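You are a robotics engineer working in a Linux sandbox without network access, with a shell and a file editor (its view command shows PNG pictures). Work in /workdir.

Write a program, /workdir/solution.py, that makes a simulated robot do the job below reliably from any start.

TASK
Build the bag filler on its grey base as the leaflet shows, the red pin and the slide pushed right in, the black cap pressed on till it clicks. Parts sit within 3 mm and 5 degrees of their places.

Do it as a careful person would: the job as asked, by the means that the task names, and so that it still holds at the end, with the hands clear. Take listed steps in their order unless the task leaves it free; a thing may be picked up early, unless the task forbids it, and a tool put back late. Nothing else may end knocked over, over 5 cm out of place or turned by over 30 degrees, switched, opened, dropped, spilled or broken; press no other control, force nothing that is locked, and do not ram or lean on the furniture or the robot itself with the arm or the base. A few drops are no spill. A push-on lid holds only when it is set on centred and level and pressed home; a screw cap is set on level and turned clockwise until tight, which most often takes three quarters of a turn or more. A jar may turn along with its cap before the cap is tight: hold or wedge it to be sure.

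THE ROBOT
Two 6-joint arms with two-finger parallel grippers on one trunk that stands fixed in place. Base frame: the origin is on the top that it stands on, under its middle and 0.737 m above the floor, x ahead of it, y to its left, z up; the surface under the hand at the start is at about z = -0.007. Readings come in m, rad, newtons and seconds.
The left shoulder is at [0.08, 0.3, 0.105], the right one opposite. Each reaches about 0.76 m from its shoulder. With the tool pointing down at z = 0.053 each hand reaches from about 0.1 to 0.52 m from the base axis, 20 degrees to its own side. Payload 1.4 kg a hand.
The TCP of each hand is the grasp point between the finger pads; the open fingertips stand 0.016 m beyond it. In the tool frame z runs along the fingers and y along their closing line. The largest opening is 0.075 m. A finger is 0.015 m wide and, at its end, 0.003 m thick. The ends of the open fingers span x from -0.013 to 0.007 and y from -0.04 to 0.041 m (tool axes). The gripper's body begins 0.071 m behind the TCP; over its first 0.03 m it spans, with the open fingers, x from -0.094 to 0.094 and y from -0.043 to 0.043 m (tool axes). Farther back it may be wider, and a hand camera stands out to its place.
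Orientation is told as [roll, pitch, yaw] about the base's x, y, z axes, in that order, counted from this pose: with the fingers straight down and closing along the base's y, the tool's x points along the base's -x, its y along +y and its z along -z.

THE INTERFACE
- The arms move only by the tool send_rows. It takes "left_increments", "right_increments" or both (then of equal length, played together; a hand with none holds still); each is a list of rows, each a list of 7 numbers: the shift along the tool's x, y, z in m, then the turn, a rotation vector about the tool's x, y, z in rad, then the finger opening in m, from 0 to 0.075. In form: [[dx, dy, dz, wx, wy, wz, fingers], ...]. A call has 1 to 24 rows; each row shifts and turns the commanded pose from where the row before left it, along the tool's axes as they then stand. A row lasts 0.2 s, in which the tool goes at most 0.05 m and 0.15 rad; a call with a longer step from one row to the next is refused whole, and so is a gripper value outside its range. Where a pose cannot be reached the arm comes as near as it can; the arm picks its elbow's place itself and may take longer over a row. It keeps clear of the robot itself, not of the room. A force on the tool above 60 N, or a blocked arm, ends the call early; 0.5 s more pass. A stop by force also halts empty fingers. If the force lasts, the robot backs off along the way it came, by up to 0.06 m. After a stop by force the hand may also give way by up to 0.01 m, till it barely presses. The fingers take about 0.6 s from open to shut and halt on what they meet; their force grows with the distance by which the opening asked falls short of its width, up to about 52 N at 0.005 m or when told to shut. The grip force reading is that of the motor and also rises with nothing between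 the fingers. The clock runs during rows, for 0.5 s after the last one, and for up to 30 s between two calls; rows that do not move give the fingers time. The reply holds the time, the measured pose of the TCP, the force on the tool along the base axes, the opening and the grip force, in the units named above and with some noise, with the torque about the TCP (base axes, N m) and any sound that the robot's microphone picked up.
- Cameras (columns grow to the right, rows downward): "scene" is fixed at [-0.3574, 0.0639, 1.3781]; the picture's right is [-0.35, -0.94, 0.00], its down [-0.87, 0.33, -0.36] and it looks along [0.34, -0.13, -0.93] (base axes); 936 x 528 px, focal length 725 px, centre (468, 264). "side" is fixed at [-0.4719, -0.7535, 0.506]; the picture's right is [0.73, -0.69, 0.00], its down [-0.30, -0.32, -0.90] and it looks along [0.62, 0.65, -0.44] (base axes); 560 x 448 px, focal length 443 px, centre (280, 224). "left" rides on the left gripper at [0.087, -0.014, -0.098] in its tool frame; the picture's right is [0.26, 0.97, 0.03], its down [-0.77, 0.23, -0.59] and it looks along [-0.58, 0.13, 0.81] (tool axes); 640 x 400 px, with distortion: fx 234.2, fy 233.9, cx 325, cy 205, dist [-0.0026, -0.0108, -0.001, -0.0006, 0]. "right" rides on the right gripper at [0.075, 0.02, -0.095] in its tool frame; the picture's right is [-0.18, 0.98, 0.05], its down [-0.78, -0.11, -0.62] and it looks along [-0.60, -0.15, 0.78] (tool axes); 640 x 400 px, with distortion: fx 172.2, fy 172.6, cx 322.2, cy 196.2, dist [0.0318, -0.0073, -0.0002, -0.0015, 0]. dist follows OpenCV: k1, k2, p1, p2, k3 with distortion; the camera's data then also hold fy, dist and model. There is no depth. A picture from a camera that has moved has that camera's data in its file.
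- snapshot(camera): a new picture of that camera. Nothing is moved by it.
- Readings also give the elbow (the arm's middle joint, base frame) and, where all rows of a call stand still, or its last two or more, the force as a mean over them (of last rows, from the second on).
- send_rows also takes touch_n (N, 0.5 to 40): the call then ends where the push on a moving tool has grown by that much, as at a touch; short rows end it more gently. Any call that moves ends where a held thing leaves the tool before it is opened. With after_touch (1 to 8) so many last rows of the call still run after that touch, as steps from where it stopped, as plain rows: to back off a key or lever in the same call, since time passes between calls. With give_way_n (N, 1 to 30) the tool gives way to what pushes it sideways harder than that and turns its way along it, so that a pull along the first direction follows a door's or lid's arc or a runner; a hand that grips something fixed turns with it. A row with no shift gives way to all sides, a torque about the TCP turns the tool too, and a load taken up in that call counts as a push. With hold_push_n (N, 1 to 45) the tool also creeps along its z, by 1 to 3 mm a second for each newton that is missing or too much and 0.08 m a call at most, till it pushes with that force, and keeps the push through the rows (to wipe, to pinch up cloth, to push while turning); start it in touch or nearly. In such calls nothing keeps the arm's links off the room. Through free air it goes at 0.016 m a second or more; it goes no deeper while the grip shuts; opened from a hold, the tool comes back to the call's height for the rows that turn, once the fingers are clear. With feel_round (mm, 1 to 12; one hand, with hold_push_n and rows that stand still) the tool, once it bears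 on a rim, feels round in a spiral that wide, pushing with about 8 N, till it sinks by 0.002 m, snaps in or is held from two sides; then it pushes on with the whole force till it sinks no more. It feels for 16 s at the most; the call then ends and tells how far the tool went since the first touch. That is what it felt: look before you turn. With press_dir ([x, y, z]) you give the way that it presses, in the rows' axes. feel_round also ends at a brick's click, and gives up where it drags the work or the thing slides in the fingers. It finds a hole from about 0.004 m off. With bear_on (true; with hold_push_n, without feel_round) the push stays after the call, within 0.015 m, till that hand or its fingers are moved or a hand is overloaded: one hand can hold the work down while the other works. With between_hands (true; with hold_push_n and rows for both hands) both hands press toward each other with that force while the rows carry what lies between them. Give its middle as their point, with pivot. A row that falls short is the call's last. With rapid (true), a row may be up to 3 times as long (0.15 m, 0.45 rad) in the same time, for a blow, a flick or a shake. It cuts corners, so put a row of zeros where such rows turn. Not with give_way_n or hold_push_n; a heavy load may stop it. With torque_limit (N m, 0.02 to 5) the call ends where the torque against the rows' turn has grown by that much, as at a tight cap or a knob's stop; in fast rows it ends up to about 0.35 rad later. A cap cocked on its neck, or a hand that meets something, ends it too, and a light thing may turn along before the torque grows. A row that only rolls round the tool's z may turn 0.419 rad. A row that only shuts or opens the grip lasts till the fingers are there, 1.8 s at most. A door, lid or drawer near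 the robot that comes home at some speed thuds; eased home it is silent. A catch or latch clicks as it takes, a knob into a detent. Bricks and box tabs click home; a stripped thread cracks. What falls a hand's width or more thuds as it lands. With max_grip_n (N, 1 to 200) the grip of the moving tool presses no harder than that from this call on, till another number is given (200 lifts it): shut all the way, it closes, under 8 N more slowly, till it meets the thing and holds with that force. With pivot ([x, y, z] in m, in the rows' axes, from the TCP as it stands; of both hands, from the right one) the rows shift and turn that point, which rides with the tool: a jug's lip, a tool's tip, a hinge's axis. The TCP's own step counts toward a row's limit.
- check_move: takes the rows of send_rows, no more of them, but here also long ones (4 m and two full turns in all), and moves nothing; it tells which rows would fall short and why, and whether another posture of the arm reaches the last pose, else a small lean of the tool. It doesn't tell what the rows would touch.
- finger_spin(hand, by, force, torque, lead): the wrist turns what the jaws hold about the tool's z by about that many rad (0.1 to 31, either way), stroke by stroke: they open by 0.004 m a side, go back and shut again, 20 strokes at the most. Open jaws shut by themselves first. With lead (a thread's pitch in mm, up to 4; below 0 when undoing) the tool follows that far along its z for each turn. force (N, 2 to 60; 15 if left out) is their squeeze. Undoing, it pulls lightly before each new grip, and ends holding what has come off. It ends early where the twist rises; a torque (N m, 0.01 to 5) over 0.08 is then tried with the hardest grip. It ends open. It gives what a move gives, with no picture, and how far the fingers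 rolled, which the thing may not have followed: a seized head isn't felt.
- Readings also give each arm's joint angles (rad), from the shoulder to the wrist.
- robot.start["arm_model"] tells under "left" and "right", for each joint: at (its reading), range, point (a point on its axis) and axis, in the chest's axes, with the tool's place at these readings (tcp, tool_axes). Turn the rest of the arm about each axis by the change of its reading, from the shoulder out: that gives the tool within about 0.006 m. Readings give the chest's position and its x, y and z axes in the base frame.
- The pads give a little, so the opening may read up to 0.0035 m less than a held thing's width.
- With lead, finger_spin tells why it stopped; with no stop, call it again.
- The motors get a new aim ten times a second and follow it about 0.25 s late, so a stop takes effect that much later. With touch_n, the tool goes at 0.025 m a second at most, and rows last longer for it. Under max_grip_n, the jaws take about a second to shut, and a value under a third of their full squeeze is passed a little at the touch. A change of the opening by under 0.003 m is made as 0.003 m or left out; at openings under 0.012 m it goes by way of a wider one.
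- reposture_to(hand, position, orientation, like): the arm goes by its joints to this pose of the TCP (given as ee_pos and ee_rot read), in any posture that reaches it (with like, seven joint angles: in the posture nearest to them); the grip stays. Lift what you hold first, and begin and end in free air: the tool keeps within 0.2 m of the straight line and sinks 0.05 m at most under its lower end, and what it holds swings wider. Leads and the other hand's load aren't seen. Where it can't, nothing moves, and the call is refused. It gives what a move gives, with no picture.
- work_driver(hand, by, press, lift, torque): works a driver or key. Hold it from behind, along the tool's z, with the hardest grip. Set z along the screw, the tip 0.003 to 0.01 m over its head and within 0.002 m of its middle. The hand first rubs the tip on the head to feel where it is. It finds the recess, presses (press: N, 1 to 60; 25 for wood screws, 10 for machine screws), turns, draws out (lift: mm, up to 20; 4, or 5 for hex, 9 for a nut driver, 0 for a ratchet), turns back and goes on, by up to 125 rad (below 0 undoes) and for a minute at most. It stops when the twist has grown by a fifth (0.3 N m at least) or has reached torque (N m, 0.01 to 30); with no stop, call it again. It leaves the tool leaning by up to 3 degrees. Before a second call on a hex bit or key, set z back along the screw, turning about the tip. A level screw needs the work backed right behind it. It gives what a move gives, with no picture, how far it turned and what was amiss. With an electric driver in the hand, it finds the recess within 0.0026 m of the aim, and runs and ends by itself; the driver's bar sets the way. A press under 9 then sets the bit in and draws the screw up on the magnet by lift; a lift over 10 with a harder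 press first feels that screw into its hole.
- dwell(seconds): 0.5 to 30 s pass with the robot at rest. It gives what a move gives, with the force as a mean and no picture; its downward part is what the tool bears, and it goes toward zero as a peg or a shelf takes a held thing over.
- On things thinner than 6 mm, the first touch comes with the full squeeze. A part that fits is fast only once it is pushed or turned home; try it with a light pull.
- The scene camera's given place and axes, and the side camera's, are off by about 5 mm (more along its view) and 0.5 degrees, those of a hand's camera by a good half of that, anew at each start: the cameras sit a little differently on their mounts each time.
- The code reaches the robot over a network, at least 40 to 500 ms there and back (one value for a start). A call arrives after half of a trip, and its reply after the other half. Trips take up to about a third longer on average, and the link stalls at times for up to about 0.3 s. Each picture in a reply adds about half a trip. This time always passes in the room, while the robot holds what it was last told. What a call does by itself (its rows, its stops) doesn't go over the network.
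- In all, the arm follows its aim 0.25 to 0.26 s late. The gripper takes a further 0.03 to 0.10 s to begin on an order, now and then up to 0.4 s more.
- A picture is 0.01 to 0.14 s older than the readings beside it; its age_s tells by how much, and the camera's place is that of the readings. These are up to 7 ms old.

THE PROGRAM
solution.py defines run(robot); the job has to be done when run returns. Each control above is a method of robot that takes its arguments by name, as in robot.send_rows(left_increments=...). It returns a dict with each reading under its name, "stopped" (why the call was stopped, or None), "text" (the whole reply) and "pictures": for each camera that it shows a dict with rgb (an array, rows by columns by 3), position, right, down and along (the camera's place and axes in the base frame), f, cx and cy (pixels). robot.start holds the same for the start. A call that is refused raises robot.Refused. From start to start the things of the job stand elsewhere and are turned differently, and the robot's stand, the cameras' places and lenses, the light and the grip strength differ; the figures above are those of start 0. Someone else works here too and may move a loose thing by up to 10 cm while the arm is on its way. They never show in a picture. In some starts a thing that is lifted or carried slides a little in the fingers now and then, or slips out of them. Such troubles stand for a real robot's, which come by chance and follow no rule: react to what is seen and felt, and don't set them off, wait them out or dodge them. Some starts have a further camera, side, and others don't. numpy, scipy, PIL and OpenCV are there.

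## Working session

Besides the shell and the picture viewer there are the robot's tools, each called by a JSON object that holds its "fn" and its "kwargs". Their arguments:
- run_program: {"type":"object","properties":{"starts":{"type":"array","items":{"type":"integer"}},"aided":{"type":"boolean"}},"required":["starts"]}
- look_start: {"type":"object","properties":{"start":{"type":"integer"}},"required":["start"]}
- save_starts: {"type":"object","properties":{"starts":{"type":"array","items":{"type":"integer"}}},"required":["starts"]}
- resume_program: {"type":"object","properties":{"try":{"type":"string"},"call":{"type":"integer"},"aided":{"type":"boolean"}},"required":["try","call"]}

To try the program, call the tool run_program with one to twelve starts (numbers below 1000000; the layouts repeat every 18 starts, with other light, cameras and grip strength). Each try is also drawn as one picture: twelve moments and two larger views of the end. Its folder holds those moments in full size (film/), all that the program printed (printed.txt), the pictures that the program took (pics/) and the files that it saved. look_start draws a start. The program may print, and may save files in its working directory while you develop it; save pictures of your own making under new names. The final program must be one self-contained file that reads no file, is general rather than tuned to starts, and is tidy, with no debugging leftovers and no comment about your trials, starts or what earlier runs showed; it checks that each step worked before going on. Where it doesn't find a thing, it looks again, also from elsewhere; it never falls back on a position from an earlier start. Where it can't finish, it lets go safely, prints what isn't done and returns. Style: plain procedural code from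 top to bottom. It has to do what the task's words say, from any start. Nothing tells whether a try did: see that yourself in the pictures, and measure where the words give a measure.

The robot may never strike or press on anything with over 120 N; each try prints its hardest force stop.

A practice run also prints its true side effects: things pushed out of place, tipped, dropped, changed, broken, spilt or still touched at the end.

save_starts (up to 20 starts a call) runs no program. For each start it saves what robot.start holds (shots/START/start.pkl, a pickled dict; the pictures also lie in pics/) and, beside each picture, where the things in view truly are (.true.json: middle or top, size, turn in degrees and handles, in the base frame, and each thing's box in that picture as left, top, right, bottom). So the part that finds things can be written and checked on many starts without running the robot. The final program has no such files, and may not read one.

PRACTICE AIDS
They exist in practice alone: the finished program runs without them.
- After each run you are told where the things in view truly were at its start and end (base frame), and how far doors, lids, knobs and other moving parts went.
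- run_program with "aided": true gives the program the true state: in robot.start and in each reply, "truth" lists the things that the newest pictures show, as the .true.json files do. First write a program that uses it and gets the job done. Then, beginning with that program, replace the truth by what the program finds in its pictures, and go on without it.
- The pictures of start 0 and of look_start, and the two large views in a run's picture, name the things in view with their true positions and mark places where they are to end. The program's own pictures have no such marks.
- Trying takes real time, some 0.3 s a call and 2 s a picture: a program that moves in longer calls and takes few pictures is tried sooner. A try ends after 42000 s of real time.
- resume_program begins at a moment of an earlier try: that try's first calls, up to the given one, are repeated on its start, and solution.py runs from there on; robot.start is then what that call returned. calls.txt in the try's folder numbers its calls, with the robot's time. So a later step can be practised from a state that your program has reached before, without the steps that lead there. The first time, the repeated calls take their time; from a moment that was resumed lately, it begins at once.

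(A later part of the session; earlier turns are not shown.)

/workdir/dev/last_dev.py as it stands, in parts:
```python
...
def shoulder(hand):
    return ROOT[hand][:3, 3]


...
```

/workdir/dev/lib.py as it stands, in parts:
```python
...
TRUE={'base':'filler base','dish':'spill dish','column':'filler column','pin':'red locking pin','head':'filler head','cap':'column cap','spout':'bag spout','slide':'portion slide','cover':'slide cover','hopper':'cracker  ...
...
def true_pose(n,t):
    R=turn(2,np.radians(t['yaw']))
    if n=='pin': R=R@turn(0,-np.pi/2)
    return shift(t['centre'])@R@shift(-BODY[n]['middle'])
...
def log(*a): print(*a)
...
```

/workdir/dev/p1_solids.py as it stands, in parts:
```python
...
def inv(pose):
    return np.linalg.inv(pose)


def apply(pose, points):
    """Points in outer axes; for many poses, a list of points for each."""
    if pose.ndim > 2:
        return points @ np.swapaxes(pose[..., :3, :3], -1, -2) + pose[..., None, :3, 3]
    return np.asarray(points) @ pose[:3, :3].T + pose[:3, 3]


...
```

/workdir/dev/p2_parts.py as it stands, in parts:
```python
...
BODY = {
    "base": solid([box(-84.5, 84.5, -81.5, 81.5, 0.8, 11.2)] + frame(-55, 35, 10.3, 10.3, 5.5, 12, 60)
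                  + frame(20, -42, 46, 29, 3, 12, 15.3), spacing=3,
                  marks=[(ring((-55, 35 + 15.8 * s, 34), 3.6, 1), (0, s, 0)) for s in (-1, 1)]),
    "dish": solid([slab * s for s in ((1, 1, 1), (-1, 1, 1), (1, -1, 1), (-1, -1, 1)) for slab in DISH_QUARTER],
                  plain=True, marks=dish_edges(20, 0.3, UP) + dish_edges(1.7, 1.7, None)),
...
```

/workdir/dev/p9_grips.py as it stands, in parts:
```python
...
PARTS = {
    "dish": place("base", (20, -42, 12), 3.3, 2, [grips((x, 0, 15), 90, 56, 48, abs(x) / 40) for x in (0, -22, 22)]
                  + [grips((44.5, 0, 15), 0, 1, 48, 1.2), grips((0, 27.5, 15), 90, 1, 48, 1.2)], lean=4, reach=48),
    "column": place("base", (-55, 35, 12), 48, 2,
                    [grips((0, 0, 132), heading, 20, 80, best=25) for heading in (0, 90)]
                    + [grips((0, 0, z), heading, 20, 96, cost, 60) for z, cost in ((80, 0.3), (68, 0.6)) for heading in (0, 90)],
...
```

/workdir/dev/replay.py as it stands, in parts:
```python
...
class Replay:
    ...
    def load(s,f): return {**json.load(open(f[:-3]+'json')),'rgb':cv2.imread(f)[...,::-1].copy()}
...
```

```bash
cd /workdir/dev; cat p12_main.py p2_parts.py; cat ends.py
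```

```text
# ---------------------------------------------------------------- the job

def plan_step(world, name):
    """The part to move next and the plan for that: this one, or first a loose one that is much in its way."""
    seed = world["dice"].integers(1000)
    plan = plan_carry({**world, "dice": np.random.default_rng(seed)}, name)
    ends = np.array([where(world, name), goal_of(world, name)])[:, :3, 3]
    options = [(plan["cost"], name, plan)]
    for other in loose_parts(world) if plan["cost"] > 7.5 else ():
        if other != name and gaps([(BODY[other], where(world, other))], ends, 0.0, 0.2) < 0.11:
            without = {**at_readings(world, world["read"]), "dice": np.random.default_rng(seed)}
            forget(without, other)
            cost = plan_carry(without, name)["cost"] + 1
            if cost < plan["cost"]:
                aside = plan_carry(world, other, ends)
                options.append((cost + 0.3 * aside["cost"], other, aside))
    return min(options, key=lambda option: option[0])[1:]


def move_on(world, name):
    """Takes one part, and puts it in its place, on a spot for a better grip, or out of this one's way.

    Tells whether it stayed in the fingers. One that slips out over its place is taken to have fallen into it."""
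    moved, plan = plan_step(world, name)
    log(moved, plan["hand"], f'cost {plan["cost"]:.1f}', "spots", len(plan["spots"]), inv(plan["grip"]["pose"])[:3, 3] * 1e3, plan["grip"]["pose"][:3, 2], plan["grip"]["pose"][:3, 1])
    part, hand, tool, kept = PARTS[name], plan["hand"], where(world, moved) @ plan["twist"] @ plan["grip"]["pose"], True
    try:
        if np.isfinite(plan["cost"]) and make_way(world, hand, tool) and pick(world, moved, plan):
            deliver(world, moved, plan)
        else:
            world["failed"][hand].append(tool)
    except RuntimeError as trouble:
        print(trouble)
        log(trouble)
        kept, off = False, np.linalg.norm((where(world, name) - goal_of(world, name))[:2, 3])
        if moved == name and off < 0.03 + part["depth"] * (name == "pin"):
            believe(world, name, part["parent"], part["pose"], spread(2, 2, 2, 3, 3, 3))
            world["doubtful"].discard(name)
    if moved != name:
        locate(world, moved)
    return kept


def build_in(world, name):
    """Works at the part until it sits in its place. Tells whether it does."""
    part = PARTS[name]
    world.update(failed={hand: [] for hand in HANDS}, clicked=False)
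    leeway = 1.0
    for _ in range(15):
        if world["parent"][name] == "table" or not known(world, "base"):
            check_table(world)
            if not known(world, "base") or not locate(world, name):
                return False
            if name == "column" and not find_hole(world):
                continue
        kept = move_on(world, name)
        if world["parent"][name] == "table":
            continue
        if seat(world, name, HANDS if kept else (), leeway):
            rest_on(world, name, part["parent"], part["pose"], spread(1, 1, 0.5, 0.7, 0.7, 1))
            world["built"].append(name)
            return True
        leeway = min(leeway + 0.12, 1.6)
    return False


def still_home(world, name):
    """Looks again whether a built part sits in its place, and puts it right if it doesn't. Tells whether it does."""
    part = PARTS[name]
    slack = spread(*(3 * np.abs(part["pose"][:3, :3] @ part["push"])), 0, 0, 0) if part["force"] else spread(4, 4, 2, 4, 4, 5)
    leeway = 1.0 if part["force"] else 0.85
    for hands in (HANDS, ["left"], ["right"]):
        believe(world, name, part["parent"], part["pose"], spread(0.7, 0.7, 0.4, 0.7, 0.7, 0.7) + slack / 3 * bool(part["force"]))
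        if inspect(world, name, [side_view(world, name, hands)], slack) and misfit(world, name) < leeway:
            log("still", name, off_goal(world, name), misfit(world, name))
            return True
        log("NOT still", name, off_goal(world, name), misfit(world, name))
        if part["force"]:
            return push_home(world, name)
    world["built"].remove(name)
    forget(world, name)
    return build_in(world, name)


def build(world):
    """Does the job. Gives the names of the parts that are not in place."""
    for name in survey(world):
        print(f"the {name} was not found at first")
    for name in PARTS:
        if not (known(world, "base") and build_in(world, name) and (name != "pin" or still_home(world, "dish"))):
            return [name for name in PARTS if name not in world["built"]]
    return [name for name in ("pin", "slide") if not still_home(world, name)]


def run(robot):
    world = new_world(robot)
    undone = build(world)
    for hand in HANDS:
        if not park(world, hand):
            rise(world, hand)
    print("not in place: " + ", ".join(undone) if undone else "the bag filler is built")
# ---------------------------------------------------------------- the things, in mm, each in its own frame

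UP, DOWN = np.array([0.0, 0, 1]), np.array([0.0, 0, -1])
DISH_QUARTER = [np.array([(0, 0, 0), (41, 0, 0), (41, 20, 0), (37, 24, 0), (0, 24, 0),
                          (0, 0, 4), (44.6, 0, 4), (44.6, 21.5, 4), (38.5, 27.6, 4), (0, 27.6, 4)])] + [
    np.array([(x - inner * (x > 0), y - inner * (y > 0), z) for x, y in ends for inner in (0, 1) for z in (4, 19.9)])
    for ends in (((0, 27.6), (38.5, 27.6)), ((38.5, 27.6), (44.6, 21.5)), ((44.6, 21.5), (44.6, 0)))]


def dish_edges(height, inset, facing):
    """The dish's rounded outline at one height; it faces outward where no other way is given."""
    radius, edges = 9.7 - inset, []
    for quarter, (x, y) in enumerate(((1, 1), (-1, 1), (-1, -1), (1, -1))):
        edges.append(ring((35.3 * x, 18.3 * y, height), radius, 2, 2, quarter * np.pi / 2, (quarter + 1) * np.pi / 2))
    for s in (-1, 1):
        edges.append(line((35.3 * s, (inset - 28) * s, height), (-35.3 * s, (inset - 28) * s, height)))
        edges.append(line(((45 - inset) * s, 18.3 * s, height), ((45 - inset) * s, -18.3 * s, height)))
    return [(edge, unit(edge[0] * [1, 2, 0]) if facing is None else facing) for edge in edges]


def finger(side):
    """A finger, with its inner face at y = 0."""
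    blade = [(-6, 0, 16), (6.5, 0, 16), (-6, 2.5, 16), (6.5, 2.5, 16), (-45, 0, -34), (6.7, 0, -14), (6.7, 7.5, -14),
             (-29, 7.5, -14), (6.7, 0, -34), (6.7, 15, -34), (-45, 13, -34)]
    root = [(-45, 0, -34), (6.7, 0, -34), (6.7, 15, -34), (-45, 13, -34), (7, 22.5, -51), (7, 28, -62), (7, 3, -62),
            (-70, 0, -62), (-70, 26, -62), (-60, 0, -52)]
    edges = [((-5.4, 0, 16), (-45.6, 1.3, -33.6)), ((6.5, 1.6, 16), (6.7, 7.1, -14)),
             ((6.7, 7.1, -14), (7.1, 22.2, -51.2)), ((7.1, 22.2, -51.2), (1.2, 28.1, -61)),
             ((-5.4, 0, 16), (6.5, 1.6, 16))] + [((1.2, 28.1, -61), (6.5, 5.1, -63.2))] * (side < 0)
    flip = np.array([1, side, 1])
    return solid([blade * flip, root * flip, box(-91, -60, 0, 24, -66, -58) * flip], plain=True,
                 marks=[(line(a * flip, b * flip, 2.5), (20, 0, -20)) for a, b in edges])


SHEET = [(-210, -96, 0), (210, -96, 0), (210, 52, 263), (-210, 52, 263)]
BODY = {
    "base": solid([box(-84.5, 84.5, -81.5, 81.5, 0.8, 11.2)] + frame(-55, 35, 10.3, 10.3, 5.5, 12, 60)
                  + frame(20, -42, 46, 29, 3, 12, 15.3), spacing=3,
                  marks=[(ring((-55, 35 + 15.8 * s, 34), 3.6, 1), (0, s, 0)) for s in (-1, 1)]),
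    "dish": solid([slab * s for s in ((1, 1, 1), (-1, 1, 1), (1, -1, 1), (-1, -1, 1)) for slab in DISH_QUARTER],
                  plain=True, marks=dish_edges(20, 0.3, UP) + dish_edges(1.7, 1.7, None)),
    "column": solid([box(-10, 10, -10, 10, 0, 158), box(-15, 15, -15, 15, 100.6, 107.2)],
                    [(0, 0, [(0, 158), (5, 158), (5, 168), (0, 168)])],
                    marks=[(ring((0, 10 * s, 22), 3.6, 1), (0, s, 0)) for s in (-1, 1)]),
    "pin": solid(turned=[(0, 0, [(0, 0), (9, 0), (9, 15.3), (2.8, 15.3), (2.8, 50), (1, 54), (0, 54)])], spacing=1.5),
    "head": solid(frame(0, 0, 10.2, 10.2, 5.2, 22.2, 60)
                  + [box(15.4, 42.6, -9, 9, 22.2, 50), box(42.6, 108, -45, 47, 22.2, 31.8),
                     box(42.6, 50.3, -45, 47, 31.8, 52.5), box(100.3, 108, -45, 47, 31.8, 52.5),
                     box(63, 87.6, -45, -38.5, 0, 22.2), box(63, 87.6, -57, -45, 0, 7)],
                  [(75.3, -77.2, [(17.8, 0), (26, 0), (26, 7), (17.8, 7)])]
                  + [(75.3 + x, 0, [(0, 52.5), (2.3, 52.5), (2.3, 62), (0, 64)]) for x in (-28.8, 28.8)], spacing=2.5),
    "cap": solid(turned=[(0, 0, [(0, 0), (14, 0), (14, 12), (11.6, 14), (0, 14)])], spacing=1.5),
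    "spout": solid(turned=[(0, 0, [(14, 0), (16, 0), (16, 34), (27, 34), (27, 54), (24, 54), (24, 44.3), (14, 34.5)])]),
    "slide": solid([box(-24.2, 24.2, -45.6, 69, 0, 20.4), box(-29, 29, -57, -45.6, 0, 20.4),
                    box(-13.3, 13.3, -56.6, -45.6, 20.4, 42)],
                   marks=[(ring((0, 0, 20.4), 17.6), UP), (ring((0, 0, 0), 17.6), DOWN)]),
    "cover": solid([box(-36, 36, -30, 30, 0, 5.1)], [(0, 0, [(21.5, 5.1), (23.6, 5.1), (23.6, 22), (21.5, 22)])],
                   marks=[(ring((x, 0, 5.1), radius), UP) for x, radius in ((0, 18.9), (-28.7, 2.8), (28.7, 2.8))]),
    "hopper": solid(turned=[(0, 0, [(18.4, 0), (20.2, 0), (20.2, 23.5), (48, 58), (48, 84), (45.3, 84), (45.3, 59.6), (18.4, 24.2)])],
                    spacing=3),
    "lid": solid(turned=[(0, 0, [(0, 0), (42, 0), (42, 6.3), (49, 6.3), (49, 9.5), (9.5, 10), (9.9, 28), (0, 28)])],
                 spacing=2.5),
    "board": solid([box(-110, 110, -140, 140, 0, 8), box(-54, 56, -21, 39, 8, 30), box(-82, -60, -108, -78, 8, 22)]
                   + frame(-71, 103, 10.8, 10.8, 7.2, 8, 30), spacing=6),
    "leaflet": solid([np.array([(x, y, z) for x in (-210, 210) for y, z in ((-96, 0), (52, 263), (96, 0))], float)],
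                     marks=[(line(a, b, 5), (0, -9, 4)) for a, b in zip(SHEET, SHEET[1:] + SHEET[:1])], plain=True, spacing=10),
}
WEIGHT = {"column": 2.5, "head": 8.0, "slide": 1.3, "cover": 0.6, "hopper": 0.8, "dish": 0.6}
FINGER = {side: finger(side) for side in (-1, 1)}
PALM = solid([box(-96, 8, -50, 50, -92, -62), box(-77, -11, -33, 33, -200, -92)], plain=True, spacing=10)
CAMERA = solid([box(-20, 20, -20, 20, -25, 15)], plain=True, spacing=10)
ARM_LINKS = [solid([box(*sides)], plain=True, spacing=10) for sides in (
    (-40, 55, -45, 45, -110, 35), (-38, 38, -50, 50, -30, 300), (-45, 285, -44, 44, 15, 100), (-35, 118, -45, 45, -48, 98))]
ELBOW = solid([], [(0, 0, [(0, -80), (33, -80), (80, -33), (80, 33), (33, 80), (0, 80)])], plain=True, spacing=20)
STAND = [(solid(blocks, turned, plain=True, spacing=20), np.eye(4)) for blocks, turned in (
    ([], [(0, 0, [(0, -10), (54, -10), (54, 50), (42, 55), (42, 115), (0, 115)])]),
    ([np.vstack([box(-28, 18, -22, 22, 100, 101), box(-180, -128, -22, 22, 540, 541)])], []),
    ([box(-170, -55, -60, 60, 600, 715), box(-180, -128, -22, 22, 540, 600)], []),
    *[([box(20, 100, y - 105, y + 105, -10, 22), box(20, 100, y - 42, y + 42, 22, 70)], []) for y in (-300, 300)])]


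from lib import *
R='''418 343 332 23 -95|300 314 15|382 383 89|376 384 26|350 339 121|299 315 89|382 307 142|376 306 154|376 304 190|376 304 239|382 382 172
419 258 -26 24 82|303 -11 16|216 -75 90|221 -76 27|250 -32 122|303 -12 90|220 2 143|227 0 155|227 0 192|228 2 241|216 -74 173
420 329 116 26 -88|288 94 18|362 172 92|357 172 30|336 124 125|289 95 93|372 97 145|365 95 157|366 94 194|366 93 243|363 171 175
421 299 258 29 -96|254 242 21|340 308 95|334 309 32|307 265 128|255 241 96|338 232 148|332 232 160|332 231 197|333 229 246|339 308 178
422 274 -122 20 -107|229 -129 12|323 -80 86|318 -77 24|283 -116 119|228 -129 87|308 -154 139|302 -153 151|302 -153 188|302 -154 237|323 -81 169
423 203 284 23 -93|160 266 15|240 336 89|235 336 26|210 291 121|159 266 90|243 260 142|236 261 154|237 261 191|237 260 240|240 335 172
424 320 288 26 -96|275 274 18|360 339 92|nan nan nan|327 296 125|276 273 93|358 263 145|351 264 157|351 264 194|352 263 243|360 338 175
425 291 -73 22 86|333 -57 14|251 -124 88|257 -125 26|283 -80 121|334 -56 89|251 -48 141|256 -49 153|257 -47 190|257 -45 239|251 -123 171
426 310 108 24 -83|271 84 16|339 166 90|333 165 28|316 116 123|271 83 91|354 91 143|347 91 155|347 90 192|349 89 241|339 165 173
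427 335 63 27 -99|289 49 19|378 111 93|372 112 31|342 69 126|290 50 94|371 34 146|365 36 158|365 35 195|364 34 244|377 110 178
428 319 173 24 -100|275 161 16|363 221 90|357 223 28|327 180 123|275 161 91|356 145 144|350 147 156|350 147 193|350 147 242|363 220 173
429 304 33 25 -173|278 72 17|362 5 91|362 11 29|313 27 124|279 73 92|288 -11 144|287 -5 156|286 -5 193|285 -6 242|362 5 174
430 330 112 26 -101|284 99 18|375 159 92|369 160 30|339 119 125|285 99 93|367 83 146|360 84 158|360 83 195|361 82 244|375 158 175
431 322 236 24 -85|281 211 16|352 294 90|346 293 27|328 245 123|283 213 91|365 219 143|359 218 155|359 217 192|360 217 241|352 293 173
432 242 -124 23 76|287 -114 15|195 -168 89|200 -169 27|233 -130 122|288 -114 90|207 -93 142|214 -95 154|215 -94 191|216 -94 240|195 -167 172
433 248 185 21 -81|209 159 13|274 244 87|269 243 25|254 194 120|210 158 88|292 171 140|285 170 152|285 169 189|286 169 238|274 243 170
434 345 81 26 -103|299 73 18|391 126 92|386 128 29|353 88 125|300 71 93|380 51 145|373 53 157|374 52 194|374 51 243|391 125 175
435 343 52 26 -103|298 42 20|390 97 92|384 99 29|352 58 124|297 42 92|377 22 145|372 23 157|372 22 194|372 21 243|389 96 175'''
def goal(n): return np.eye(4) if n=='base' else goal(PARTS[n]['parent'])@PARTS[n]['pose']
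mid=lambda k:apply(goal(k),BODY[k]['middle'])
O=[]
for l in R.split('\n'):
    c=[np.array(x.split(),float) for x in l.split('|')]; B=true_pose('base',{'centre':c[0][1:4]/1e3,'yaw':c[0][4],'tilt':0})
    o={k:(apply(inv(B),p/1e3)-mid(k))*1e3 for k,p in zip('dish column pin head spout slide cover hopper lid cap'.split(),c[1:])}; o['base']=np.zeros(3); o['cap'][2]-=2
    rel={k:np.nan_to_num(np.linalg.norm(o[k]-o[PARTS[k]['parent']])) for k in PARTS}; ab={k:np.nan_to_num(np.linalg.norm(o[k])) for k in PARTS}
    a,b=max(rel,key=rel.get),max(ab,key=ab.get); print(int(c[0][0]),f'on its host: {a} {rel[a]:.1f}   from the base: {b} {ab[b]:.1f}'); O.append(o)
np.set_printoptions(linewidth=220, formatter={'float': lambda x: f'{x:.1f}'})
for k in ('column','cap','head','slide','cover','hopper','lid'): a=np.array([o[k] for o in O]); print(k,a.mean(0),a.std(0))
```

```bash
cd /workdir/dev; cat p7_move.py; cat judge.py; cat harness.py m6.py build.py
```

```text
# ---------------------------------------------------------------- moving

PARKED = np.array([[0.0, -0.15, -0.85, 1.1, 0.0, 0.0], [0.0, -0.55, -0.1, 0.75, 0.0, 0.0], [0.0, 0.25, -1.0, 0.85, 0.0, 0.0]])
LOOKOUT = np.array([0.0, -0.2, 0.0, 1.47, 0.0, 0.0])
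HIGH = 0.22
STIFFNESS = np.array([80.0, 80, 80, 10, 10, 10])
MOST_SAG = spread(12, 12, 15, 4.5, 4.5, 4.5)
SHAKE = np.radians([0.4, 0.8, -0.8, 0.8, -0.5, 0.5])
FADING = np.array([1.6, 1.3, 1.1, 0.9, 0.7, 0.5, 0.3, 0])
CROWDED = "would meet the other arm"


def take_in(world, reply):
    world["reply"] = reply
    for sound in re.findall(r"\b(snap|click|pop)\b", reply["text"]):
        world["clicked"] = sound != "pop"
    for hand in HANDS:
        note_hand(world, hand, read_pose(reply, hand))
        world["opening"][hand] = reply[hand + "_opening"]


def lose(world, name, how):
    """Notes where a part has left the fingers against the plan, and breaks off the work on it with a RuntimeError."""
    world["fallen"][name] = where(world, name)[:2, 3]
    forget(world, name)
    raise RuntimeError(f"the {name} {how}")


def check_holds(world):
    for hand in HANDS:
        if held_by(world, hand) and world["opening"][hand] < 0.5 * world["held width"]:
            lose(world, held_by(world, hand), "has slipped out of the fingers")


def aims_for(world, hand, joints, leads=0.0):
    """The poses to command for true joint angles, with these leads and the one that bears the held part."""
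    held = held_by(world, hand)
    middle = apply(world["value"][held], BODY[held]["skin"].mean(0)) if held else np.zeros(3)
    leads = leads + torques_for(hand, joints, middle, UP * WEIGHT.get(held, 0)) / STIFFNESS
    return tool_pose(ROOT[hand], np.clip(joints - joint_error(world, hand) - droop(hand, joints) + leads, LOWEST, HIGHEST))


def shaking(sizes):
    """Leads that go to and fro from row to row, which keeps the joints from sticking."""
    return np.outer(sizes * (-1.0) ** np.arange(len(sizes)), SHAKE)


def sag(world, hand):
    """How far the commanded pose lies beyond the one that should hold the hand where it is."""
    return between(aims_for(world, hand, true_joints(world, hand)), world["aim"][hand])


def row_lengths(steps):
    return np.maximum(np.linalg.norm(steps[:, :3], axis=1) / 0.045, np.linalg.norm(steps[:, 3:], axis=1) / 0.135)


def send(world, hand, aims):
    """Commands the poses, one a row, with further rows where a step is too long. Gives what was amiss, or None."""
    before = np.concatenate([world["aim"][hand][None], aims[:-1]])
    steps = between(before, aims)
    counts = (row_lengths(steps) / 1.05).astype(int) + 1
    aims = np.concatenate([nudged(pose, step * np.arange(1, count + 1)[:, None] / count)
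                           for pose, step, count in zip(before, steps, counts)])
    for first in range(0, len(aims), 24):
        poses = np.concatenate([world["aim"][hand][None], aims[first:first + 24]])
        rows = np.c_[between(np.eye(4), inv(poses[:-1]) @ poses[1:]), np.full(len(poses) - 1, world["jaws"][hand])]
        try:
            reply = world["robot"].send_rows(**{hand + "_increments": rows.tolist()})
        except world["robot"].Refused:
            return "refused"
        take_in(world, reply)
        amiss = reply["stopped"] or next((words for words in (CROWDED, "out of reach") if words in reply["text"]), None)
        world["aim"][hand] = world["read"][hand] if amiss else poses[-1]
        check_holds(world)
        if amiss:
            return amiss
    return None


def paced(world, hand, legs, pace):
    """The poses to command, row by row, for legs that are dense lists of true joint angles. Rests between legs."""
    aims, last = [], world["aim"][hand]
    for leg in legs:
        poses = np.concatenate([last[None], aims_for(world, hand, leg)])
        steps = between(poses[:-1], poses[1:])
        lengths = row_lengths(steps)
        ends = np.cumsum(lengths + 1e-9)
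        stops = np.linspace(0, ends[-1], int(ends[-1] / pace) + 2)[1:]
        index = np.minimum(np.searchsorted(ends, stops), len(ends) - 1)
        share = 1 - (ends[index] - stops) / (lengths[index] + 1e-9)
        aims += [last] * bool(aims) + list(nudged(poses[index], steps[index] * share[:, None]))
        last = aims[-1]
    return np.array(aims)


def straight(world, hand, end):
    """Joint angles along the tool's straight way to a pose."""
    start = where(world, hand)
    return joints_for(root(world, hand), nudged(start, np.linspace(0, 1, 25)[1:, None] * between(start, end)))


def missed_by(world, hand, pose):
    """How far the hand is from the pose, with a degree counted as a millimetre and a half."""
    miss = between(where(world, hand), pose)
    return np.linalg.norm(miss * [1, 1, 1, 0.085, 0.085, 0.085])


def glide(world, hand, pose, within=1.5 * MM, pace=0.5):
    """Goes straight to the pose and settles there with a fading shake, making up for the sag. Tells whether it is there.

    The commanded pose is then reckoned without that sag, so that later moves make up for it too."""
    ahead = np.zeros(6)
    for count in range(1, 5):
        leg = straight(world, hand, pose)
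        if not reachable(world, hand, leg).all():
            return False
        aims = np.concatenate([paced(world, hand, [leg], pace), aims_for(world, hand, leg[-1], shaking(FADING))])
        amiss = send(world, hand, nudged(aims, ahead))
        if amiss:
            world["failed"][hand].append(pose)
            if amiss == CROWDED and make_way(world, hand, pose):
                continue
            return False
        ahead += (np.clip(sag(world, hand), -MOST_SAG, MOST_SAG) - ahead) / np.sqrt(count)
        if missed_by(world, hand, pose) < within + MM * (count - 1):
            world["aim"][hand] = nudged(world["aim"][hand], -ahead)
            return True
    return False


def set_jaws(world, hand, opening):
    if opening != world["jaws"][hand]:
        world["jaws"][hand] = opening
        send(world, hand, world["aim"][hand][None])


def travel(world, hand, goal, opening=None):
    """Takes the arm round all obstacles to the joint angles. Tells whether it got there.

    For a new opening, the fingers close before the move, unless they meet something there, or open after it."""
    before = world["jaws"][hand]
    opening = before if opening is None else opening
    set_jaws(world, hand, min(opening, before))
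    if world["opening"][hand] > opening + 5 * MM:
        set_jaws(world, hand, before)
    for _ in range(3):
        if (np.abs(sag(world, hand)) > MOST_SAG).any():
            world["aim"][hand] = nudged(world["aim"][hand], -sag(world, hand))
        corners = route(world, hand, goal)
        if corners is not None:
            legs = [densely(a, b) for a, b in zip(corners, corners[1:])]
            if not send(world, hand, paced(world, hand, legs, 1.0)):
                set_jaws(world, hand, opening)
                return True
    return False


def rise(world, hand):
    """Lifts the hand straight up over all loose things; it leans outward as far as the wrist needs."""
    start, joints = where(world, hand), true_joints(world, hand)
    lean = max(0.0, joints[1:4].sum() - 1.22) * np.array([np.sin(joints[0]), -np.cos(joints[0]), 0])
    return start[2, 3] > HIGH or glide(world, hand, nudged(start, np.r_[0, 0, HIGH - start[2, 3], lean]), 0.02)


def park(world, hand, avoid=()):
    """Raises the arm and swings it away from the work; it leans where it must to keep clear. Tells whether it did."""
    now, options = true_joints(world, hand), np.vstack([PARKED + 0.3 * swing * np.eye(6)[0] for swing in range(-4, 5)])
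    busy = np.linspace(shoulder(OTHER[hand]), where(world, "base")[:3, 3], 6) - shoulder(hand)
    nearest = np.linalg.norm((0.3 * turn(2, options[:, 0])[:, None, :3, 0] - busy)[..., :2], axis=2).min(1)
    free = room(world, hand, options, carried_by(world, hand, 0.075), surroundings(world) + other_arm(world, hand) + list(avoid))
    costs = (8 * np.maximum(0.3 - nearest, 0) + 200 * np.maximum(0.045 - free, 0) + 0.2 * np.abs(options[:, 0] - now[0])
             + 3 * np.abs(options[:, 1] - PARKED[0, 1]))
    return any(np.abs(now - goal).max() < 0.1 or travel(world, hand, goal) for goal in options[np.argsort(costs)[:3]])


def make_way(world, hand, pose):
    """Parks the other arm, if it is idle, clear of this one on its way to the pose. Tells whether it did."""
    return not held_by(world, OTHER[hand]) and park(world, OTHER[hand], arm_at(world, hand, pose))


def exert(world, hand, poses, forces=np.zeros(3), point=np.zeros(3), shake=0.0):
    """Commands true tool poses, one a row, with the lead that makes a point of the tool press with the forces.

    Gives what was amiss, or None."""
    joints = joints_for(root(world, hand), np.array(poses))
    if not reachable(world, hand, joints, -0.15).all():
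        return "out of reach"
    leads = torques_for(hand, joints, point, forces) / STIFFNESS + shaking(shake * np.ones(len(poses)))
    amiss = send(world, hand, aims_for(world, hand, joints, leads))
    if amiss == CROWDED:
        make_way(world, hand, poses[-1])
    return amiss


"""judge.py 'NNN*': last true poses of the parts against their places, in the base's frame"""
from lib import *
N={v:k for k,v in TRUE.items()}
def goal(n): return np.eye(4) if n=='base' else goal(PARTS[n]['parent'])@PARTS[n]['pose']
for d in sorted(sum([glob.glob(f'/workdir/runs/{r}') for r in sys.argv[1:]],[])):
    if not os.path.exists(d+'/log.pkl'): print(d,'no log'); continue
    L=pickle.load(open(d+'/log.pkl','rb')); last={}
    for n,name,kw,rep in L:
        if name!='snapshot' or not rep.get('truth'): continue
        ts=rep['truth']['things'] if isinstance(rep['truth'],dict) else rep['truth']; T={N[t['name']]:t for t in ts if t['name'] in N}
        if 'base' not in T: continue
        B=true_pose('base',T['base'])
        for k,t in T.items():
            if k in PARTS: last[k]=np.r_[(apply(inv(B),t['centre'])-apply(goal(k),BODY[k]['middle']))*1e3,((t['yaw']-T['base']['yaw']+90)%180-90)*(len(PARTS[k]['turns'])<4),t['tilt']*(k!='pin')]
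    last={k:v-np.r_[last.get(PARTS[k]['parent'],v*0)[:3],0,0] for k,v in last.items()}
    if 'pin' in last: last['pin'][1]+=1.1
    bad=[k for k in PARTS if k not in last or np.linalg.norm(last[k][:3])>2.9 or np.abs(last[k][3:]).max()>4]
    print(d.split('/')[-1],len(L),'calls','OK' if not bad else 'BAD',' '.join(f"{k[:3]}{np.linalg.norm(last[k][:3]):.1f}" for k in PARTS if k not in bad),*[f'{k}{last[k].round().astype(int).tolist() if k in last else None}' for k in bad[:3]])
# ======================================================== DEV HARNESS
import pickle as _pk, time as _time, base64 as _b64, zlib as _zl, sys as _sys
np.set_printoptions(linewidth=220, formatter={'float': lambda x: f'{x:.1f}'})
U = np.array([1e3] * 3 + [57.3] * 3)
TRUE={'base':'filler base','dish':'spill dish','column':'filler column','pin':'red locking pin','head':'filler head','cap':'column cap','spout':'bag spout','slide':'portion slide','cover':'slide cover','hopper':'cracker hopper','lid':'hopper lid','board':'filler parts board','leaflet':'filler leaflet'}
DEV = {"calls": 0, "log": [], "fits": [], "pics": 0, "truth": {}, "file": None, "t0": _time.time()}
def log(*a):
    if DEV["file"] is None: DEV["file"] = open("log.txt", "w")
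    print(f'[{DEV["calls"]}]', *a, file=DEV["file"], flush=True)
class Logged:
    def __init__(s, robot): s.robot, s.start, s.Refused = robot, robot.start, robot.Refused
    def __getattr__(s, name):
        def call(**kw):
            r = getattr(s.robot, name)(**kw); DEV["calls"] += 1
            if name == "snapshot": DEV["pics"] += 1
            if r.get("truth"):
                ts = r["truth"]["things"] if isinstance(r["truth"], dict) else r["truth"]
                if name == "snapshot": DEV["truth"] = {n: t for t in ts for n, k in TRUE.items() if k == t["name"]}
            extra = [l for l in r["text"].split("\n") if l.strip() and "joints allow" not in l and not l.startswith(("left_", "right_", "clock", "chest", "stops so far"))] if name != "snapshot" else []
            if extra and not DEV.get("quiet"): log("   ", name, {k: v for k, v in kw.items() if "increments" not in k}, " | ".join(extra)[:400])
            DEV["log"].append((DEV["calls"], name, kw, {k: v for k, v in r.items() if k != "pictures"}))
            return r
        return call
def bare(world): return {k: v for k, v in world.items() if k != "robot"}
def checkpoint(world, label):
    _pk.dump(bare(world), open(f'cp_{DEV["calls"]:04d}_{label}.pkl', "wb")); log("== checkpoint", label, f'{_time.time() - DEV["t0"]:.0f}s')
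def restored(robot):
    world = _pk.loads(_zl.decompress(_b64.b64decode(RESUME[1]))); world["robot"] = robot; world["fallen"] = world["fallen"] if isinstance(world.get("fallen"), dict) else {}; world.setdefault("wall", wall_offset(world)); DEV["calls"] = RESUME[0]
    robot.start = {**robot.start, "pictures": {h: robot.robot.snapshot(camera=h)["pictures"][h] for h in HANDS}}; DEV["calls"] += 2; return world
def true_pose(n, t):
    R = turn(2, np.radians(t['yaw']))
    if n == 'pin': R = R @ turn(0, -np.pi / 2)
    return shift(t['centre']) @ R @ shift(-BODY[n]['middle'])
def off_truth(world, n):
    t = DEV["truth"].get(n)
    if t is None or not known(world, n): return ""
    p = where(world, n); yaw = np.degrees(np.arctan2(p[1, 0], p[0, 0]))
    return f'err {(apply(p, BODY[n]["middle"]) - t["centre"]) * 1e3} yaw {(yaw - t["yaw"] + 45) % 90 - 45:.1f} tilt {np.degrees(np.arccos(np.clip(p[2, 2], -1, 1))):.1f}/{t["tilt"]}'
_see, _fit, _view_of = see, fit, view_of
def view_of(p): return {**_view_of(p), "rgb": p["rgb"]}
def see(world, camera):
    view = _see(world, camera); view["id"] = DEV["calls"]
    if not DEV.get("nopics"):
        _pk.dump({**view, "rgb": view["rgb"].astype("u1"), "tone": None}, open(f'view_{view["id"]:04d}.pkl', "wb"))
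    del view["rgb"]
    return view
_rec = recognise
def small(w): return {k: (dict(w[k]) if isinstance(w[k], dict) else w[k].astype("f4") if k == "cov" else w[k]) for k in ("value", "parent", "read", "opening", "mount", "cov")}
def fit(world, view, shapes):
    match, fitted = _fit(world, view, shapes); DEV.setdefault("m", []).append(match); return match, fitted
def recognise(world, views, names, others=(), **kw):
    before = small(world); was = where(world, names[0]); DEV["m"] = []; ok = _rec(world, views, names, others, **kw)
    if not DEV.get("mute"):
        with open("fits.pkl", "ab") as f:
            for v in views: _pk.dump((v.get("id"), names, max(DEV["m"]), before, {k: v for k, v in small(world).items() if k != "cov"}, DEV["truth"]), f)
        ms = " ".join("/".join(f"{m * 100:.0f}" for m in DEV["m"][i:i + len(views)]) for i in range(0, len(DEV["m"]), len(views)))
        if not (DEV.get("brief") and ok and names[0] == "base"): log(" see", ",".join(v["camera"][0] + str(v.get("id")) for v in views), names[0] + "+" * (len(names) - 1), ms, "moved" if ok else "NOT SEEN", between(was, where(world, names[0])) * U, off_truth(world, names[0]))
    return ok
def finish():
    _pk.dump(DEV["log"], open("log.pkl", "wb")); log("end", f'{_time.time() - DEV["t0"]:.0f}s', DEV["pics"], "pics")
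def from_truth(world):
    ts = world["robot"].start["truth"]; ts = ts["things"] if isinstance(ts, dict) else ts
    T = {n: t for t in ts for n, k in TRUE.items() if k == t["name"]}; T = {**KNOWN, **T}
    z = T["base"]["foot_top_z"][0]; d = spread(5, 5, .3, .2, .2, 2)
    for n, t in T.items():
        p = shift(0, 0, -z) @ true_pose(n, t)
        if n in ("board", "leaflet") or abs(p[2, 3]) < 0.002: p[2, 3] = 0
        believe(world, n, "table", nudged(p, world["dice"].normal(0, 1, 6) * spread(3, 3, 0, 0, 0, 1)), d)
def state(w,h,label,ref=None):
    r=w['reply']; log(label,'pos',between(ref,w['read'][h])*U if ref is not None else '', 'lead',np.degrees(lead(w,h)),'F',np.array(r.get(h+'_mean force',r[h+'_wrist_force'])))
def off_goal(w,n):
    g=goal_of(w,n); b=where(w,'base')[:3,:3]; d=between(g,where(w,n)); return np.r_[d[:3]@b,d[3:]@b]*U
def calibrate(w):
    for h in HANDS: fit_fingers(w,{**view_of(w['robot'].start['pictures'][h]),'camera':h+' camera'},h)
    for h in HANDS: park(w,h)
    for h in HANDS:
        for side in ((0,HANDS[h],1.5),(-1,0,0.8),(0,0,1)):
            v=look_at(w,[h],outline_of(w,'base'),[side],0.24); recognise(w,[v],['base'])
        log(h,np.degrees(w['value'][h+' error']),w['value']['table'][2,3]*1e3)
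        park(w,h)
_run, _build_in, _survey, _new_world, _find, _locate, _find_hole = run, build_in, survey, new_world, find, locate, find_hole
def build_in(world, name):
    if name in world["built"]: return True
    checkpoint(world, name)
    if name == DEV.get("until"): raise SystemExit
    return _build_in(world, name)
def survey(world):
    if RESUME:
        for h in HANDS:
            if held_by(world, h): let_go(world, h, 0.033)
        return []
    r = _survey(world); log("survey", r, [np.degrees(world["value"][h + " error"]) for h in HANDS], world["value"]["table"][2, 3] * 1e3); return r
def new_world(robot):
    DEV["world"] = restored(robot) if RESUME else _new_world(robot); return DEV["world"]
def find(world, name, *a, **k):
    m = DEV.get("mute"); DEV["mute"] = 1; t = _time.time(); q = _find(world, name, *a, **k); DEV["mute"] = m
    log(" find", name, f"{q:.2f} {_time.time() - t:.0f}s", where(world, name)[:3, 3] * 1e3); return q
def locate(world, name, *a):
    r = _locate(world, name, *a)
    if not r: log(" locate FAILED", name)
    return r
def find_hole(world):
    r = _find_hole(world); log(" hole", r); return r
def run(robot):
    try:
        _run(Logged(robot))
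    except BaseException:
        import traceback; log(traceback.format_exc()); print("CRASH")
    for c in robot.start["pictures"]:
        if c not in HANDS: Logged(robot).snapshot(camera=c)
    checkpoint(DEV["world"], "end"); finish()
_send = send
def send(world, hand, aims):
    name = held_by(world, hand); plan = DEV.get("drops", {}).get(name)
    if plan:
        if plan[0] < len(aims):
            k = plan.pop(0) + 1
            if _send(world, hand, aims[:k]): return "stopped"
            log("DROP", name, (where(world, name) - goal_of(world, name))[:3, 3] * 1e3)
            world["robot"].send_rows(**{hand + "_increments": [[0] * 6 + [min(0.075, world["opening"][hand] + 0.016)]] * 2})
            _send(world, hand, np.array([world["aim"][hand]] * 3)); aims = aims[k - 1:]
        else: plan[0] -= len(aims)
    return _send(world, hand, aims)
_run2 = run
def run(robot):
    dice = np.random.default_rng(1 if RESUME else int(abs(robot.start["pictures"]["scene"]["position"][0]) * 1e6))
    DEV["drops"] = {n: [int(dice.integers(8, 34)) for _ in range(DROPS.split(",").count(n))] for n in PARTS}
    _run2(robot)
"""build.py MAIN [start=N] [resume=path] -> /workdir/solution.py ; MAIN 'final' gives the clean file"""
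import sys,pickle,zlib,base64,json,glob,re
os_=dict(a.split('=') for a in sys.argv[2:]); D='/workdir/dev/'
src=''.join(open(D+f+'.py').read() for f in open(D+'order.txt').read().split()).rstrip()+'\n'
if sys.argv[1]!='final':
    src+='\n'+open(D+'harness.py').read()
    K={}
    if 'start' in os_:
        sys.path.insert(0,D); import lib
        for k in lib.STARTS:
            if k%18==int(os_['start'])%18: K={**lib.truth(k),**K}
        K.update(lib.truth(int(os_['start'])))
    src+=f'KNOWN={K!r}\nDROPS={os_.get("drops","")!r}\n'
    if 'resume' in os_:
        f=glob.glob(os_['resume'])[0]; n=int(re.search(r'cp_(\d+)',f).group(1)); print('resume call',n,f)
        src+=f"RESUME=({n},{base64.b64encode(zlib.compress(open(f,'rb').read()))!r})\n"
    else: src+='RESUME=None\n'
    src+=open(D+sys.argv[1]+'.py').read()
else: src=''.join(l for l in src.splitlines(True) if not l.lstrip().startswith('log('))
compile(src,'solution.py','exec'); open('/workdir/solution.py','w').write(src)
```

View /workdir/start0/pics/000_scene.png

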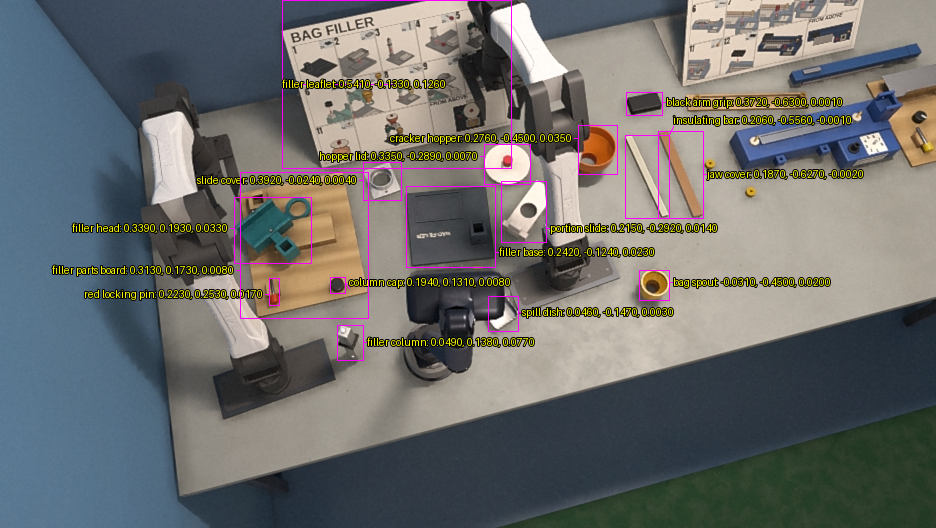

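```bash
cd /workdir; ls start0 start0/pics; ls runs/054_start433 | head -20; ls runs/051_start411 | grep cp_; cd dev; export OMP_NUM_THREADS=1 OPENBLAS_NUM_THREADS=1; python3 ends.py
```

```text
start0:
pics

start0/pics:
000_left.json
000_left.png
000_right.json
000_right.png
000_scene.json
000_scene.png
000_side.json
000_side.png
calls.txt
film
film.png
pics
printed.txt
solution.py
cp_0040_dish.pkl
cp_0099_column.pkl
cp_0137_pin.pkl
cp_0343_head.pkl
cp_0380_cap.pkl
cp_0436_spout.pkl
cp_0471_slide.pkl
cp_0521_cover.pkl
cp_0553_hopper.pkl
cp_0590_lid.pkl
cp_0635_end.pkl
418 on its host: pin 2.5   from the base: lid 5.3
419 on its host: lid 2.3   from the base: lid 3.9
420 on its host: spout 2.0   from the base: lid 4.5
421 on its host: lid 2.3   from the base: lid 5.7
422 on its host: pin 2.0   from the base: lid 2.8
423 on its host: pin 2.2   from the base: lid 2.3
424 on its host: dish 1.9   from the base: dish 1.9
425 on its host: hopper 2.7   from the base: lid 5.7
426 on its host: lid 2.3   from the base: lid 3.9
427 on its host: cap 2.4   from the base: lid 4.6
428 on its host: pin 2.1   from the base: pin 2.1
429 on its host: pin 1.9   from the base: lid 3.9
430 on its host: dish 1.7   from the base: lid 3.8
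431 on its host: pin 2.0   from the base: lid 2.6
432 on its host: hopper 1.9   from the base: lid 3.9
433 on its host: cover 1.8   from the base: hopper 1.9
434 on its host: dish 2.2   from the base: lid 2.8
435 on its host: dish 2.5   from the base: lid 3.8
column [0.6 0.0 0.4] [0.4 0.5 0.0]
cap [1.6 -0.0 0.5] [0.4 0.6 0.5]
head [0.8 -0.0 0.2] [0.5 0.5 0.4]
slide [1.2 -0.3 -0.3] [0.7 0.6 0.3]
cover [1.2 -0.2 -0.7] [0.7 0.8 0.3]
hopper [2.3 -0.1 0.2] [1.1 0.8 0.4]
lid [3.3 0.3 -0.5] [1.3 1.2 0.4]
```

```bash
cd /workdir/dev; export OMP_NUM_THREADS=1 OPENBLAS_NUM_THREADS=1; cat > stack.py <<'EOF'
"""stack.py 'NNN*': true xy of cover, hopper, lid in the base frame, after each was placed and at the end"""
from lib import *
import re
np.set_printoptions(linewidth=220, formatter={'float': lambda x: f'{x:4.1f}'})
N={v:k for k,v in TRUE.items()}
def goal(n): return np.eye(4) if n=='base' else goal(PARTS[n]['parent'])@PARTS[n]['pose']
mid={k:apply(goal(k),BODY[k]['middle']) for k in PARTS}
rows=[]
for d in sorted(sum([glob.glob(f'/workdir/runs/{r}') for r in sys.argv[1:]],[])):
    if not os.path.exists(d+'/log.pkl') or not glob.glob(d+'/cp_*_lid.pkl'): continue
    L=pickle.load(open(d+'/log.pkl','rb')); nl=int(re.search(r'cp_(\d+)',sorted(glob.glob(d+'/cp_*_lid.pkl'))[0]).group(1))
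    last={}; pre=None; tl={}
    for n,name,kw,rep in L:
        if name!='snapshot' or not rep.get('truth'): continue
        ts=rep['truth']['things'] if isinstance(rep['truth'],dict) else rep['truth']; T={N[t['name']]:t for t in ts if t['name'] in N}
        if 'base' not in T: continue
        B=true_pose('base',T['base'])
        for k,t in T.items():
            if k in PARTS: last[k]=(apply(inv(B),t['centre'])-mid[k])*1e3; tl[k]=t['tilt']
        if n<=nl+3: pre=dict(last)
    if 'lid' not in last or np.abs(last['lid']).max()>12: continue
    hands={k:re.findall(r'\] '+k+r' (left|right) cost',open(d+'/log.txt').read()) for k in ('hopper','lid')}
    tw={}
    for k in hands:
        if not hands[k]: tw[k]=np.zeros(2); continue
        s=PARTS[k]['sides']; tw[k]=s[np.argmin((s@B[:3,:3].T)@(apply(B,mid[k])-shoulder(hands[k][-1])))][:2]
    r=np.r_[last['cover'][:2],(pre['hopper']-pre['cover'])[:2],(last['hopper']-pre['hopper'])[:2],(last['lid']-last['hopper'])[:2],last['lid'][:2],tw['hopper'],tw['lid']]
    rows.append(r); print(d[-12:],'cover',r[:2],'hop-cov',r[2:4],'moved',r[4:6],'lid-hop',r[6:8],'lid',r[8:10],f'{np.linalg.norm(last["lid"]):.1f}',np.sign(r[10:]).astype(int),tl['head'],tl['hopper'])
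a=np.array(rows); print(a.mean(0)[:10]); print(a.std(0)[:10])
print('along toward: hopper',((a[:,2:4]-[.84,0])*a[:,10:12]).sum(1).mean().round(2),'moved',(a[:,4:6]*a[:,12:]).sum(1).mean().round(2),'lid',((a[:,6:8]-[1.1,0])*a[:,12:]).sum(1).mean().round(2))
EOF
python3 stack.py '048*' '049*' '051*'; grep -A22 "hopper left cost\|hopper right cost" ../runs/051_start411/log.txt | tail -16 | cut -c1-150
```

```text
048_start243 cover [ 1.5 -1.2] hop-cov [ 1.4 -1.0] moved [ 0.0  0.0] lid-hop [ 1.0  0.0] lid [ 3.9 -2.1] 4.5 [-1 -1 -1 -1] 2 2
048_start305 cover [ 1.5 -1.1] hop-cov [ 1.4  0.9] moved [ 0.9 -2.0] lid-hop [ 1.1  0.9] lid [ 4.9 -0.3] 4.9 [ 1 -1  1 -1] 1 1
048_start317 cover [ 0.7 -0.0] hop-cov [ 2.3  0.2] moved [-1.0 -0.1] lid-hop [ 1.1 -0.9] lid [ 3.1  0.1] 3.1 [-1  1 -1  1] 2 2
048_start319 cover [ 2.7 -1.0] hop-cov [ 1.5 -0.8] moved [ 1.0  0.2] lid-hop [ 2.0  0.3] lid [ 6.1 -1.5] 6.3 [ 1 -1  1 -1] 1 1
048_start321 cover [ 1.1 -0.3] hop-cov [ 1.3 -0.1] moved [ 0.0  0.0] lid-hop [ 0.0  0.0] lid [ 2.4 -0.5] 2.5 [1 1 1 1] 2 2
048_start322 cover [ 1.1 -0.8] hop-cov [ 0.5 -1.0] moved [-0.2  1.0] lid-hop [ 0.2 -1.0] lid [ 1.6 -1.8] 2.4 [ 1 -1 -1 -1] 1 1
048_start323 cover [ 0.2 -0.3] hop-cov [ 2.3 -0.2] moved [-0.5  1.4] lid-hop [ 1.0 -0.1] lid [ 3.6  0.4] 3.6 [-1 -1 -1 -1] 2 2
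048_start324 cover [ 0.8  0.2] hop-cov [ 2.5 -0.5] moved [-0.2  1.0] lid-hop [ 1.5 -1.7] lid [ 4.6 -1.1] 4.7 [-1  1 -1  1] 1 1
048_start333 cover [ 0.1 -0.6] hop-cov [ 1.3  0.0] moved [ 0.0 -2.0] lid-hop [ 0.0  0.0] lid [ 1.5 -1.6] 2.3 [-1 -1 -1 -1] 1 1
049_start325 cover [ 1.4  0.0] hop-cov [ 1.3 -0.2] moved [ 0.0  0.0] lid-hop [ 1.2  0.8] lid [ 3.8 -0.3] 3.8 [ 1 -1 -1 -1] 1 1
049_start326 cover [ 0.8  0.2] hop-cov [ 0.3  0.0] moved [ 1.0  0.2] lid-hop [ 0.2 -1.0] lid [ 2.4 -0.6] 2.5 [ 1 -1 -1 -1] 1 1
049_start327 cover [ 1.5 -0.2] hop-cov [ 2.5 -0.7] moved [ 0.0  0.0] lid-hop [ 1.0  0.2] lid [ 5.0 -0.7] 5.1 [ 1 -1  1 -1] 1 1
049_start328 cover [ 1.9 -1.9] hop-cov [ 2.4 -0.8] moved [-0.1  1.0] lid-hop [ 1.0  0.1] lid [ 5.2 -1.7] 5.5 [ 1 -1  1 -1] 1 1
049_start329 cover [ 0.7 -0.0] hop-cov [ 1.4 -0.9] moved [-0.1  1.0] lid-hop [ 1.1 -0.9] lid [ 3.1 -0.9] 3.3 [-1  1 -1  1] 1 1
049_start331 cover [ 0.8  1.2] hop-cov [ 1.3  1.1] moved [ 0.0  0.0] lid-hop [ 2.0  0.1] lid [ 4.2  1.3] 4.4 [-1 -1 -1 -1] 1 1
049_start338 cover [ 2.3 -1.5] hop-cov [ 1.5 -0.7] moved [-1.0 -0.2] lid-hop [ 1.2 -0.7] lid [ 4.8 -2.0] 5.2 [ 1 -1 -1 -1] 1 1
049_start339 cover [ 1.2  0.6] hop-cov [ 1.3 -0.1] moved [ 0.0  0.0] lid-hop [ 1.0 -0.1] lid [ 3.5  0.4] 3.6 [1 1 1 1] 1 1
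049_start351 cover [ 1.1  0.4] hop-cov [ 1.3  0.0] moved [-1.0 -0.0] lid-hop [ 1.0  0.0] lid [ 2.4  0.4] 2.5 [-1 -1 -1 -1] 1 1
051_start410 cover [ 1.7 -1.1] hop-cov [ 1.5 -0.8] moved [ 0.0  0.0] lid-hop [ 2.3 -1.7] lid [ 5.4 -3.6] 6.6 [ 1 -1 -1 -1] 2 2
051_start411 cover [ 1.2  0.6] hop-cov [ 1.3 -0.1] moved [ 0.1  1.0] lid-hop [ 1.0 -0.1] lid [ 3.6  1.4] 3.9 [1 1 1 1] 1 1
051_start412 cover [ 1.3 -1.8] hop-cov [ 2.3  0.3] moved [-1.0 -0.2] lid-hop [ 2.3 -1.6] lid [ 4.9 -3.2] 5.9 [ 1 -1 -1 -1] 1 1
051_start413 cover [ 1.8 -0.8] hop-cov [ 2.3 -0.2] moved [ 0.9 -1.1] lid-hop [ 1.1  0.9] lid [ 5.2 -0.1] 5.2 [-1 -1 -1 -1] 1 1
051_start414 cover [ 1.1 -0.8] hop-cov [ 2.5 -0.5] moved [ 0.0  0.0] lid-hop [ 1.2 -0.7] lid [ 4.6 -1.1] 4.7 [-1  1 -1  1] 2 2
051_start415 cover [ 1.4  0.0] hop-cov [ 2.3 -0.3] moved [ 0.0  0.0] lid-hop [ 2.1  0.7] lid [ 5.9  0.4] 5.9 [ 1 -1 -1 -1] 1 1
051_start416 cover [ 2.2 -1.6] hop-cov [ 1.5 -0.8] moved [ 0.0  0.0] lid-hop [ 2.2 -0.6] lid [ 5.7 -1.9] 6.1 [ 1 -1 -1 -1] 1 1
051_start417 cover [ 1.7 -1.1] hop-cov [ 0.5 -1.0] moved [ 0.0  0.0] lid-hop [ 2.0  0.3] lid [ 4.1 -1.8] 4.6 [ 1 -1  1 -1] 1 2
[ 1.3 -0.5  1.6 -0.3 -0.0  0.0  1.2 -0.3  4.1 -0.9]
[ 0.6  0.8  0.6  0.5  0.5  0.8  0.7  0.8  1.3  1.2]
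along toward: hopper 0.1 moved 0.26 lid -0.13
[577]  see l577 base++++++++ 77 78 78 moved [-0.6 0.2 0.0 0.0 0.0 0.1] err [-0.1 -0.8 0.7] yaw 0.2 tilt 0.2/0
[577]  see l577,r574 hopper 75/70 75/70 51/51 36/43 moved [-0.8 -0.4 1.3 0.4 0.3 0.1] err [-0.1 -0.7 1.0] yaw -36.2 tilt 1.1/2
[579]  hover [-0.1 -1.7 21.8 -2.3 2.0 0.1]
[580]  touch [-2.6 -1.8 14.6 -2.4 2.5 0.0]
[581]  drag  [1.2 2.0 9.6 -1.8 1.6 0.1]
[582]  erect [1.0 2.3 2.6 0.5 -0.7 -0.0]
[583]  push  [0.1 1.1 -0.2 -0.1 0.2 0.2] [1.4, 1.7, 3.4]
[584]  relax [0.4 0.9 -0.3 -0.0 0.2 0.2]
[588]  clings? [36.8 25.0] 67.51564605751645
[590]  see l589 base++++++++ 77 77 77 moved [-1.0 0.6 0.0 -0.0 -0.0 -0.2] err [-1.2 -0.2 0.7] yaw 0.0 tilt 0.2/0
[590]  see r590 base++++++++ 66 67 68 moved [0.2 -0.0 -0.0 0.0 -0.0 0.1] err [-1.0 -0.2 0.7] yaw 0.1 tilt 0.2/0
[590]  see l589,r590 hopper 78/65 79/65 78/65 moved [-1.2 -0.6 0.2 0.0 1.6 0.1] err [-1.2 -1.0 0.8] yaw -36.2 tilt 0.1/1
[590] let go True [2.2 0.6 -0.0 -0.4 -1.6 0.2] 0.41813050286850406
[590] let go True [2.2 0.6 -0.0 -0.4 -1.6 0.2] 0.41813050286850406
[590] == checkpoint lid 1589s
[591]  viewpoints 6.0 [1.2 0.5]
```

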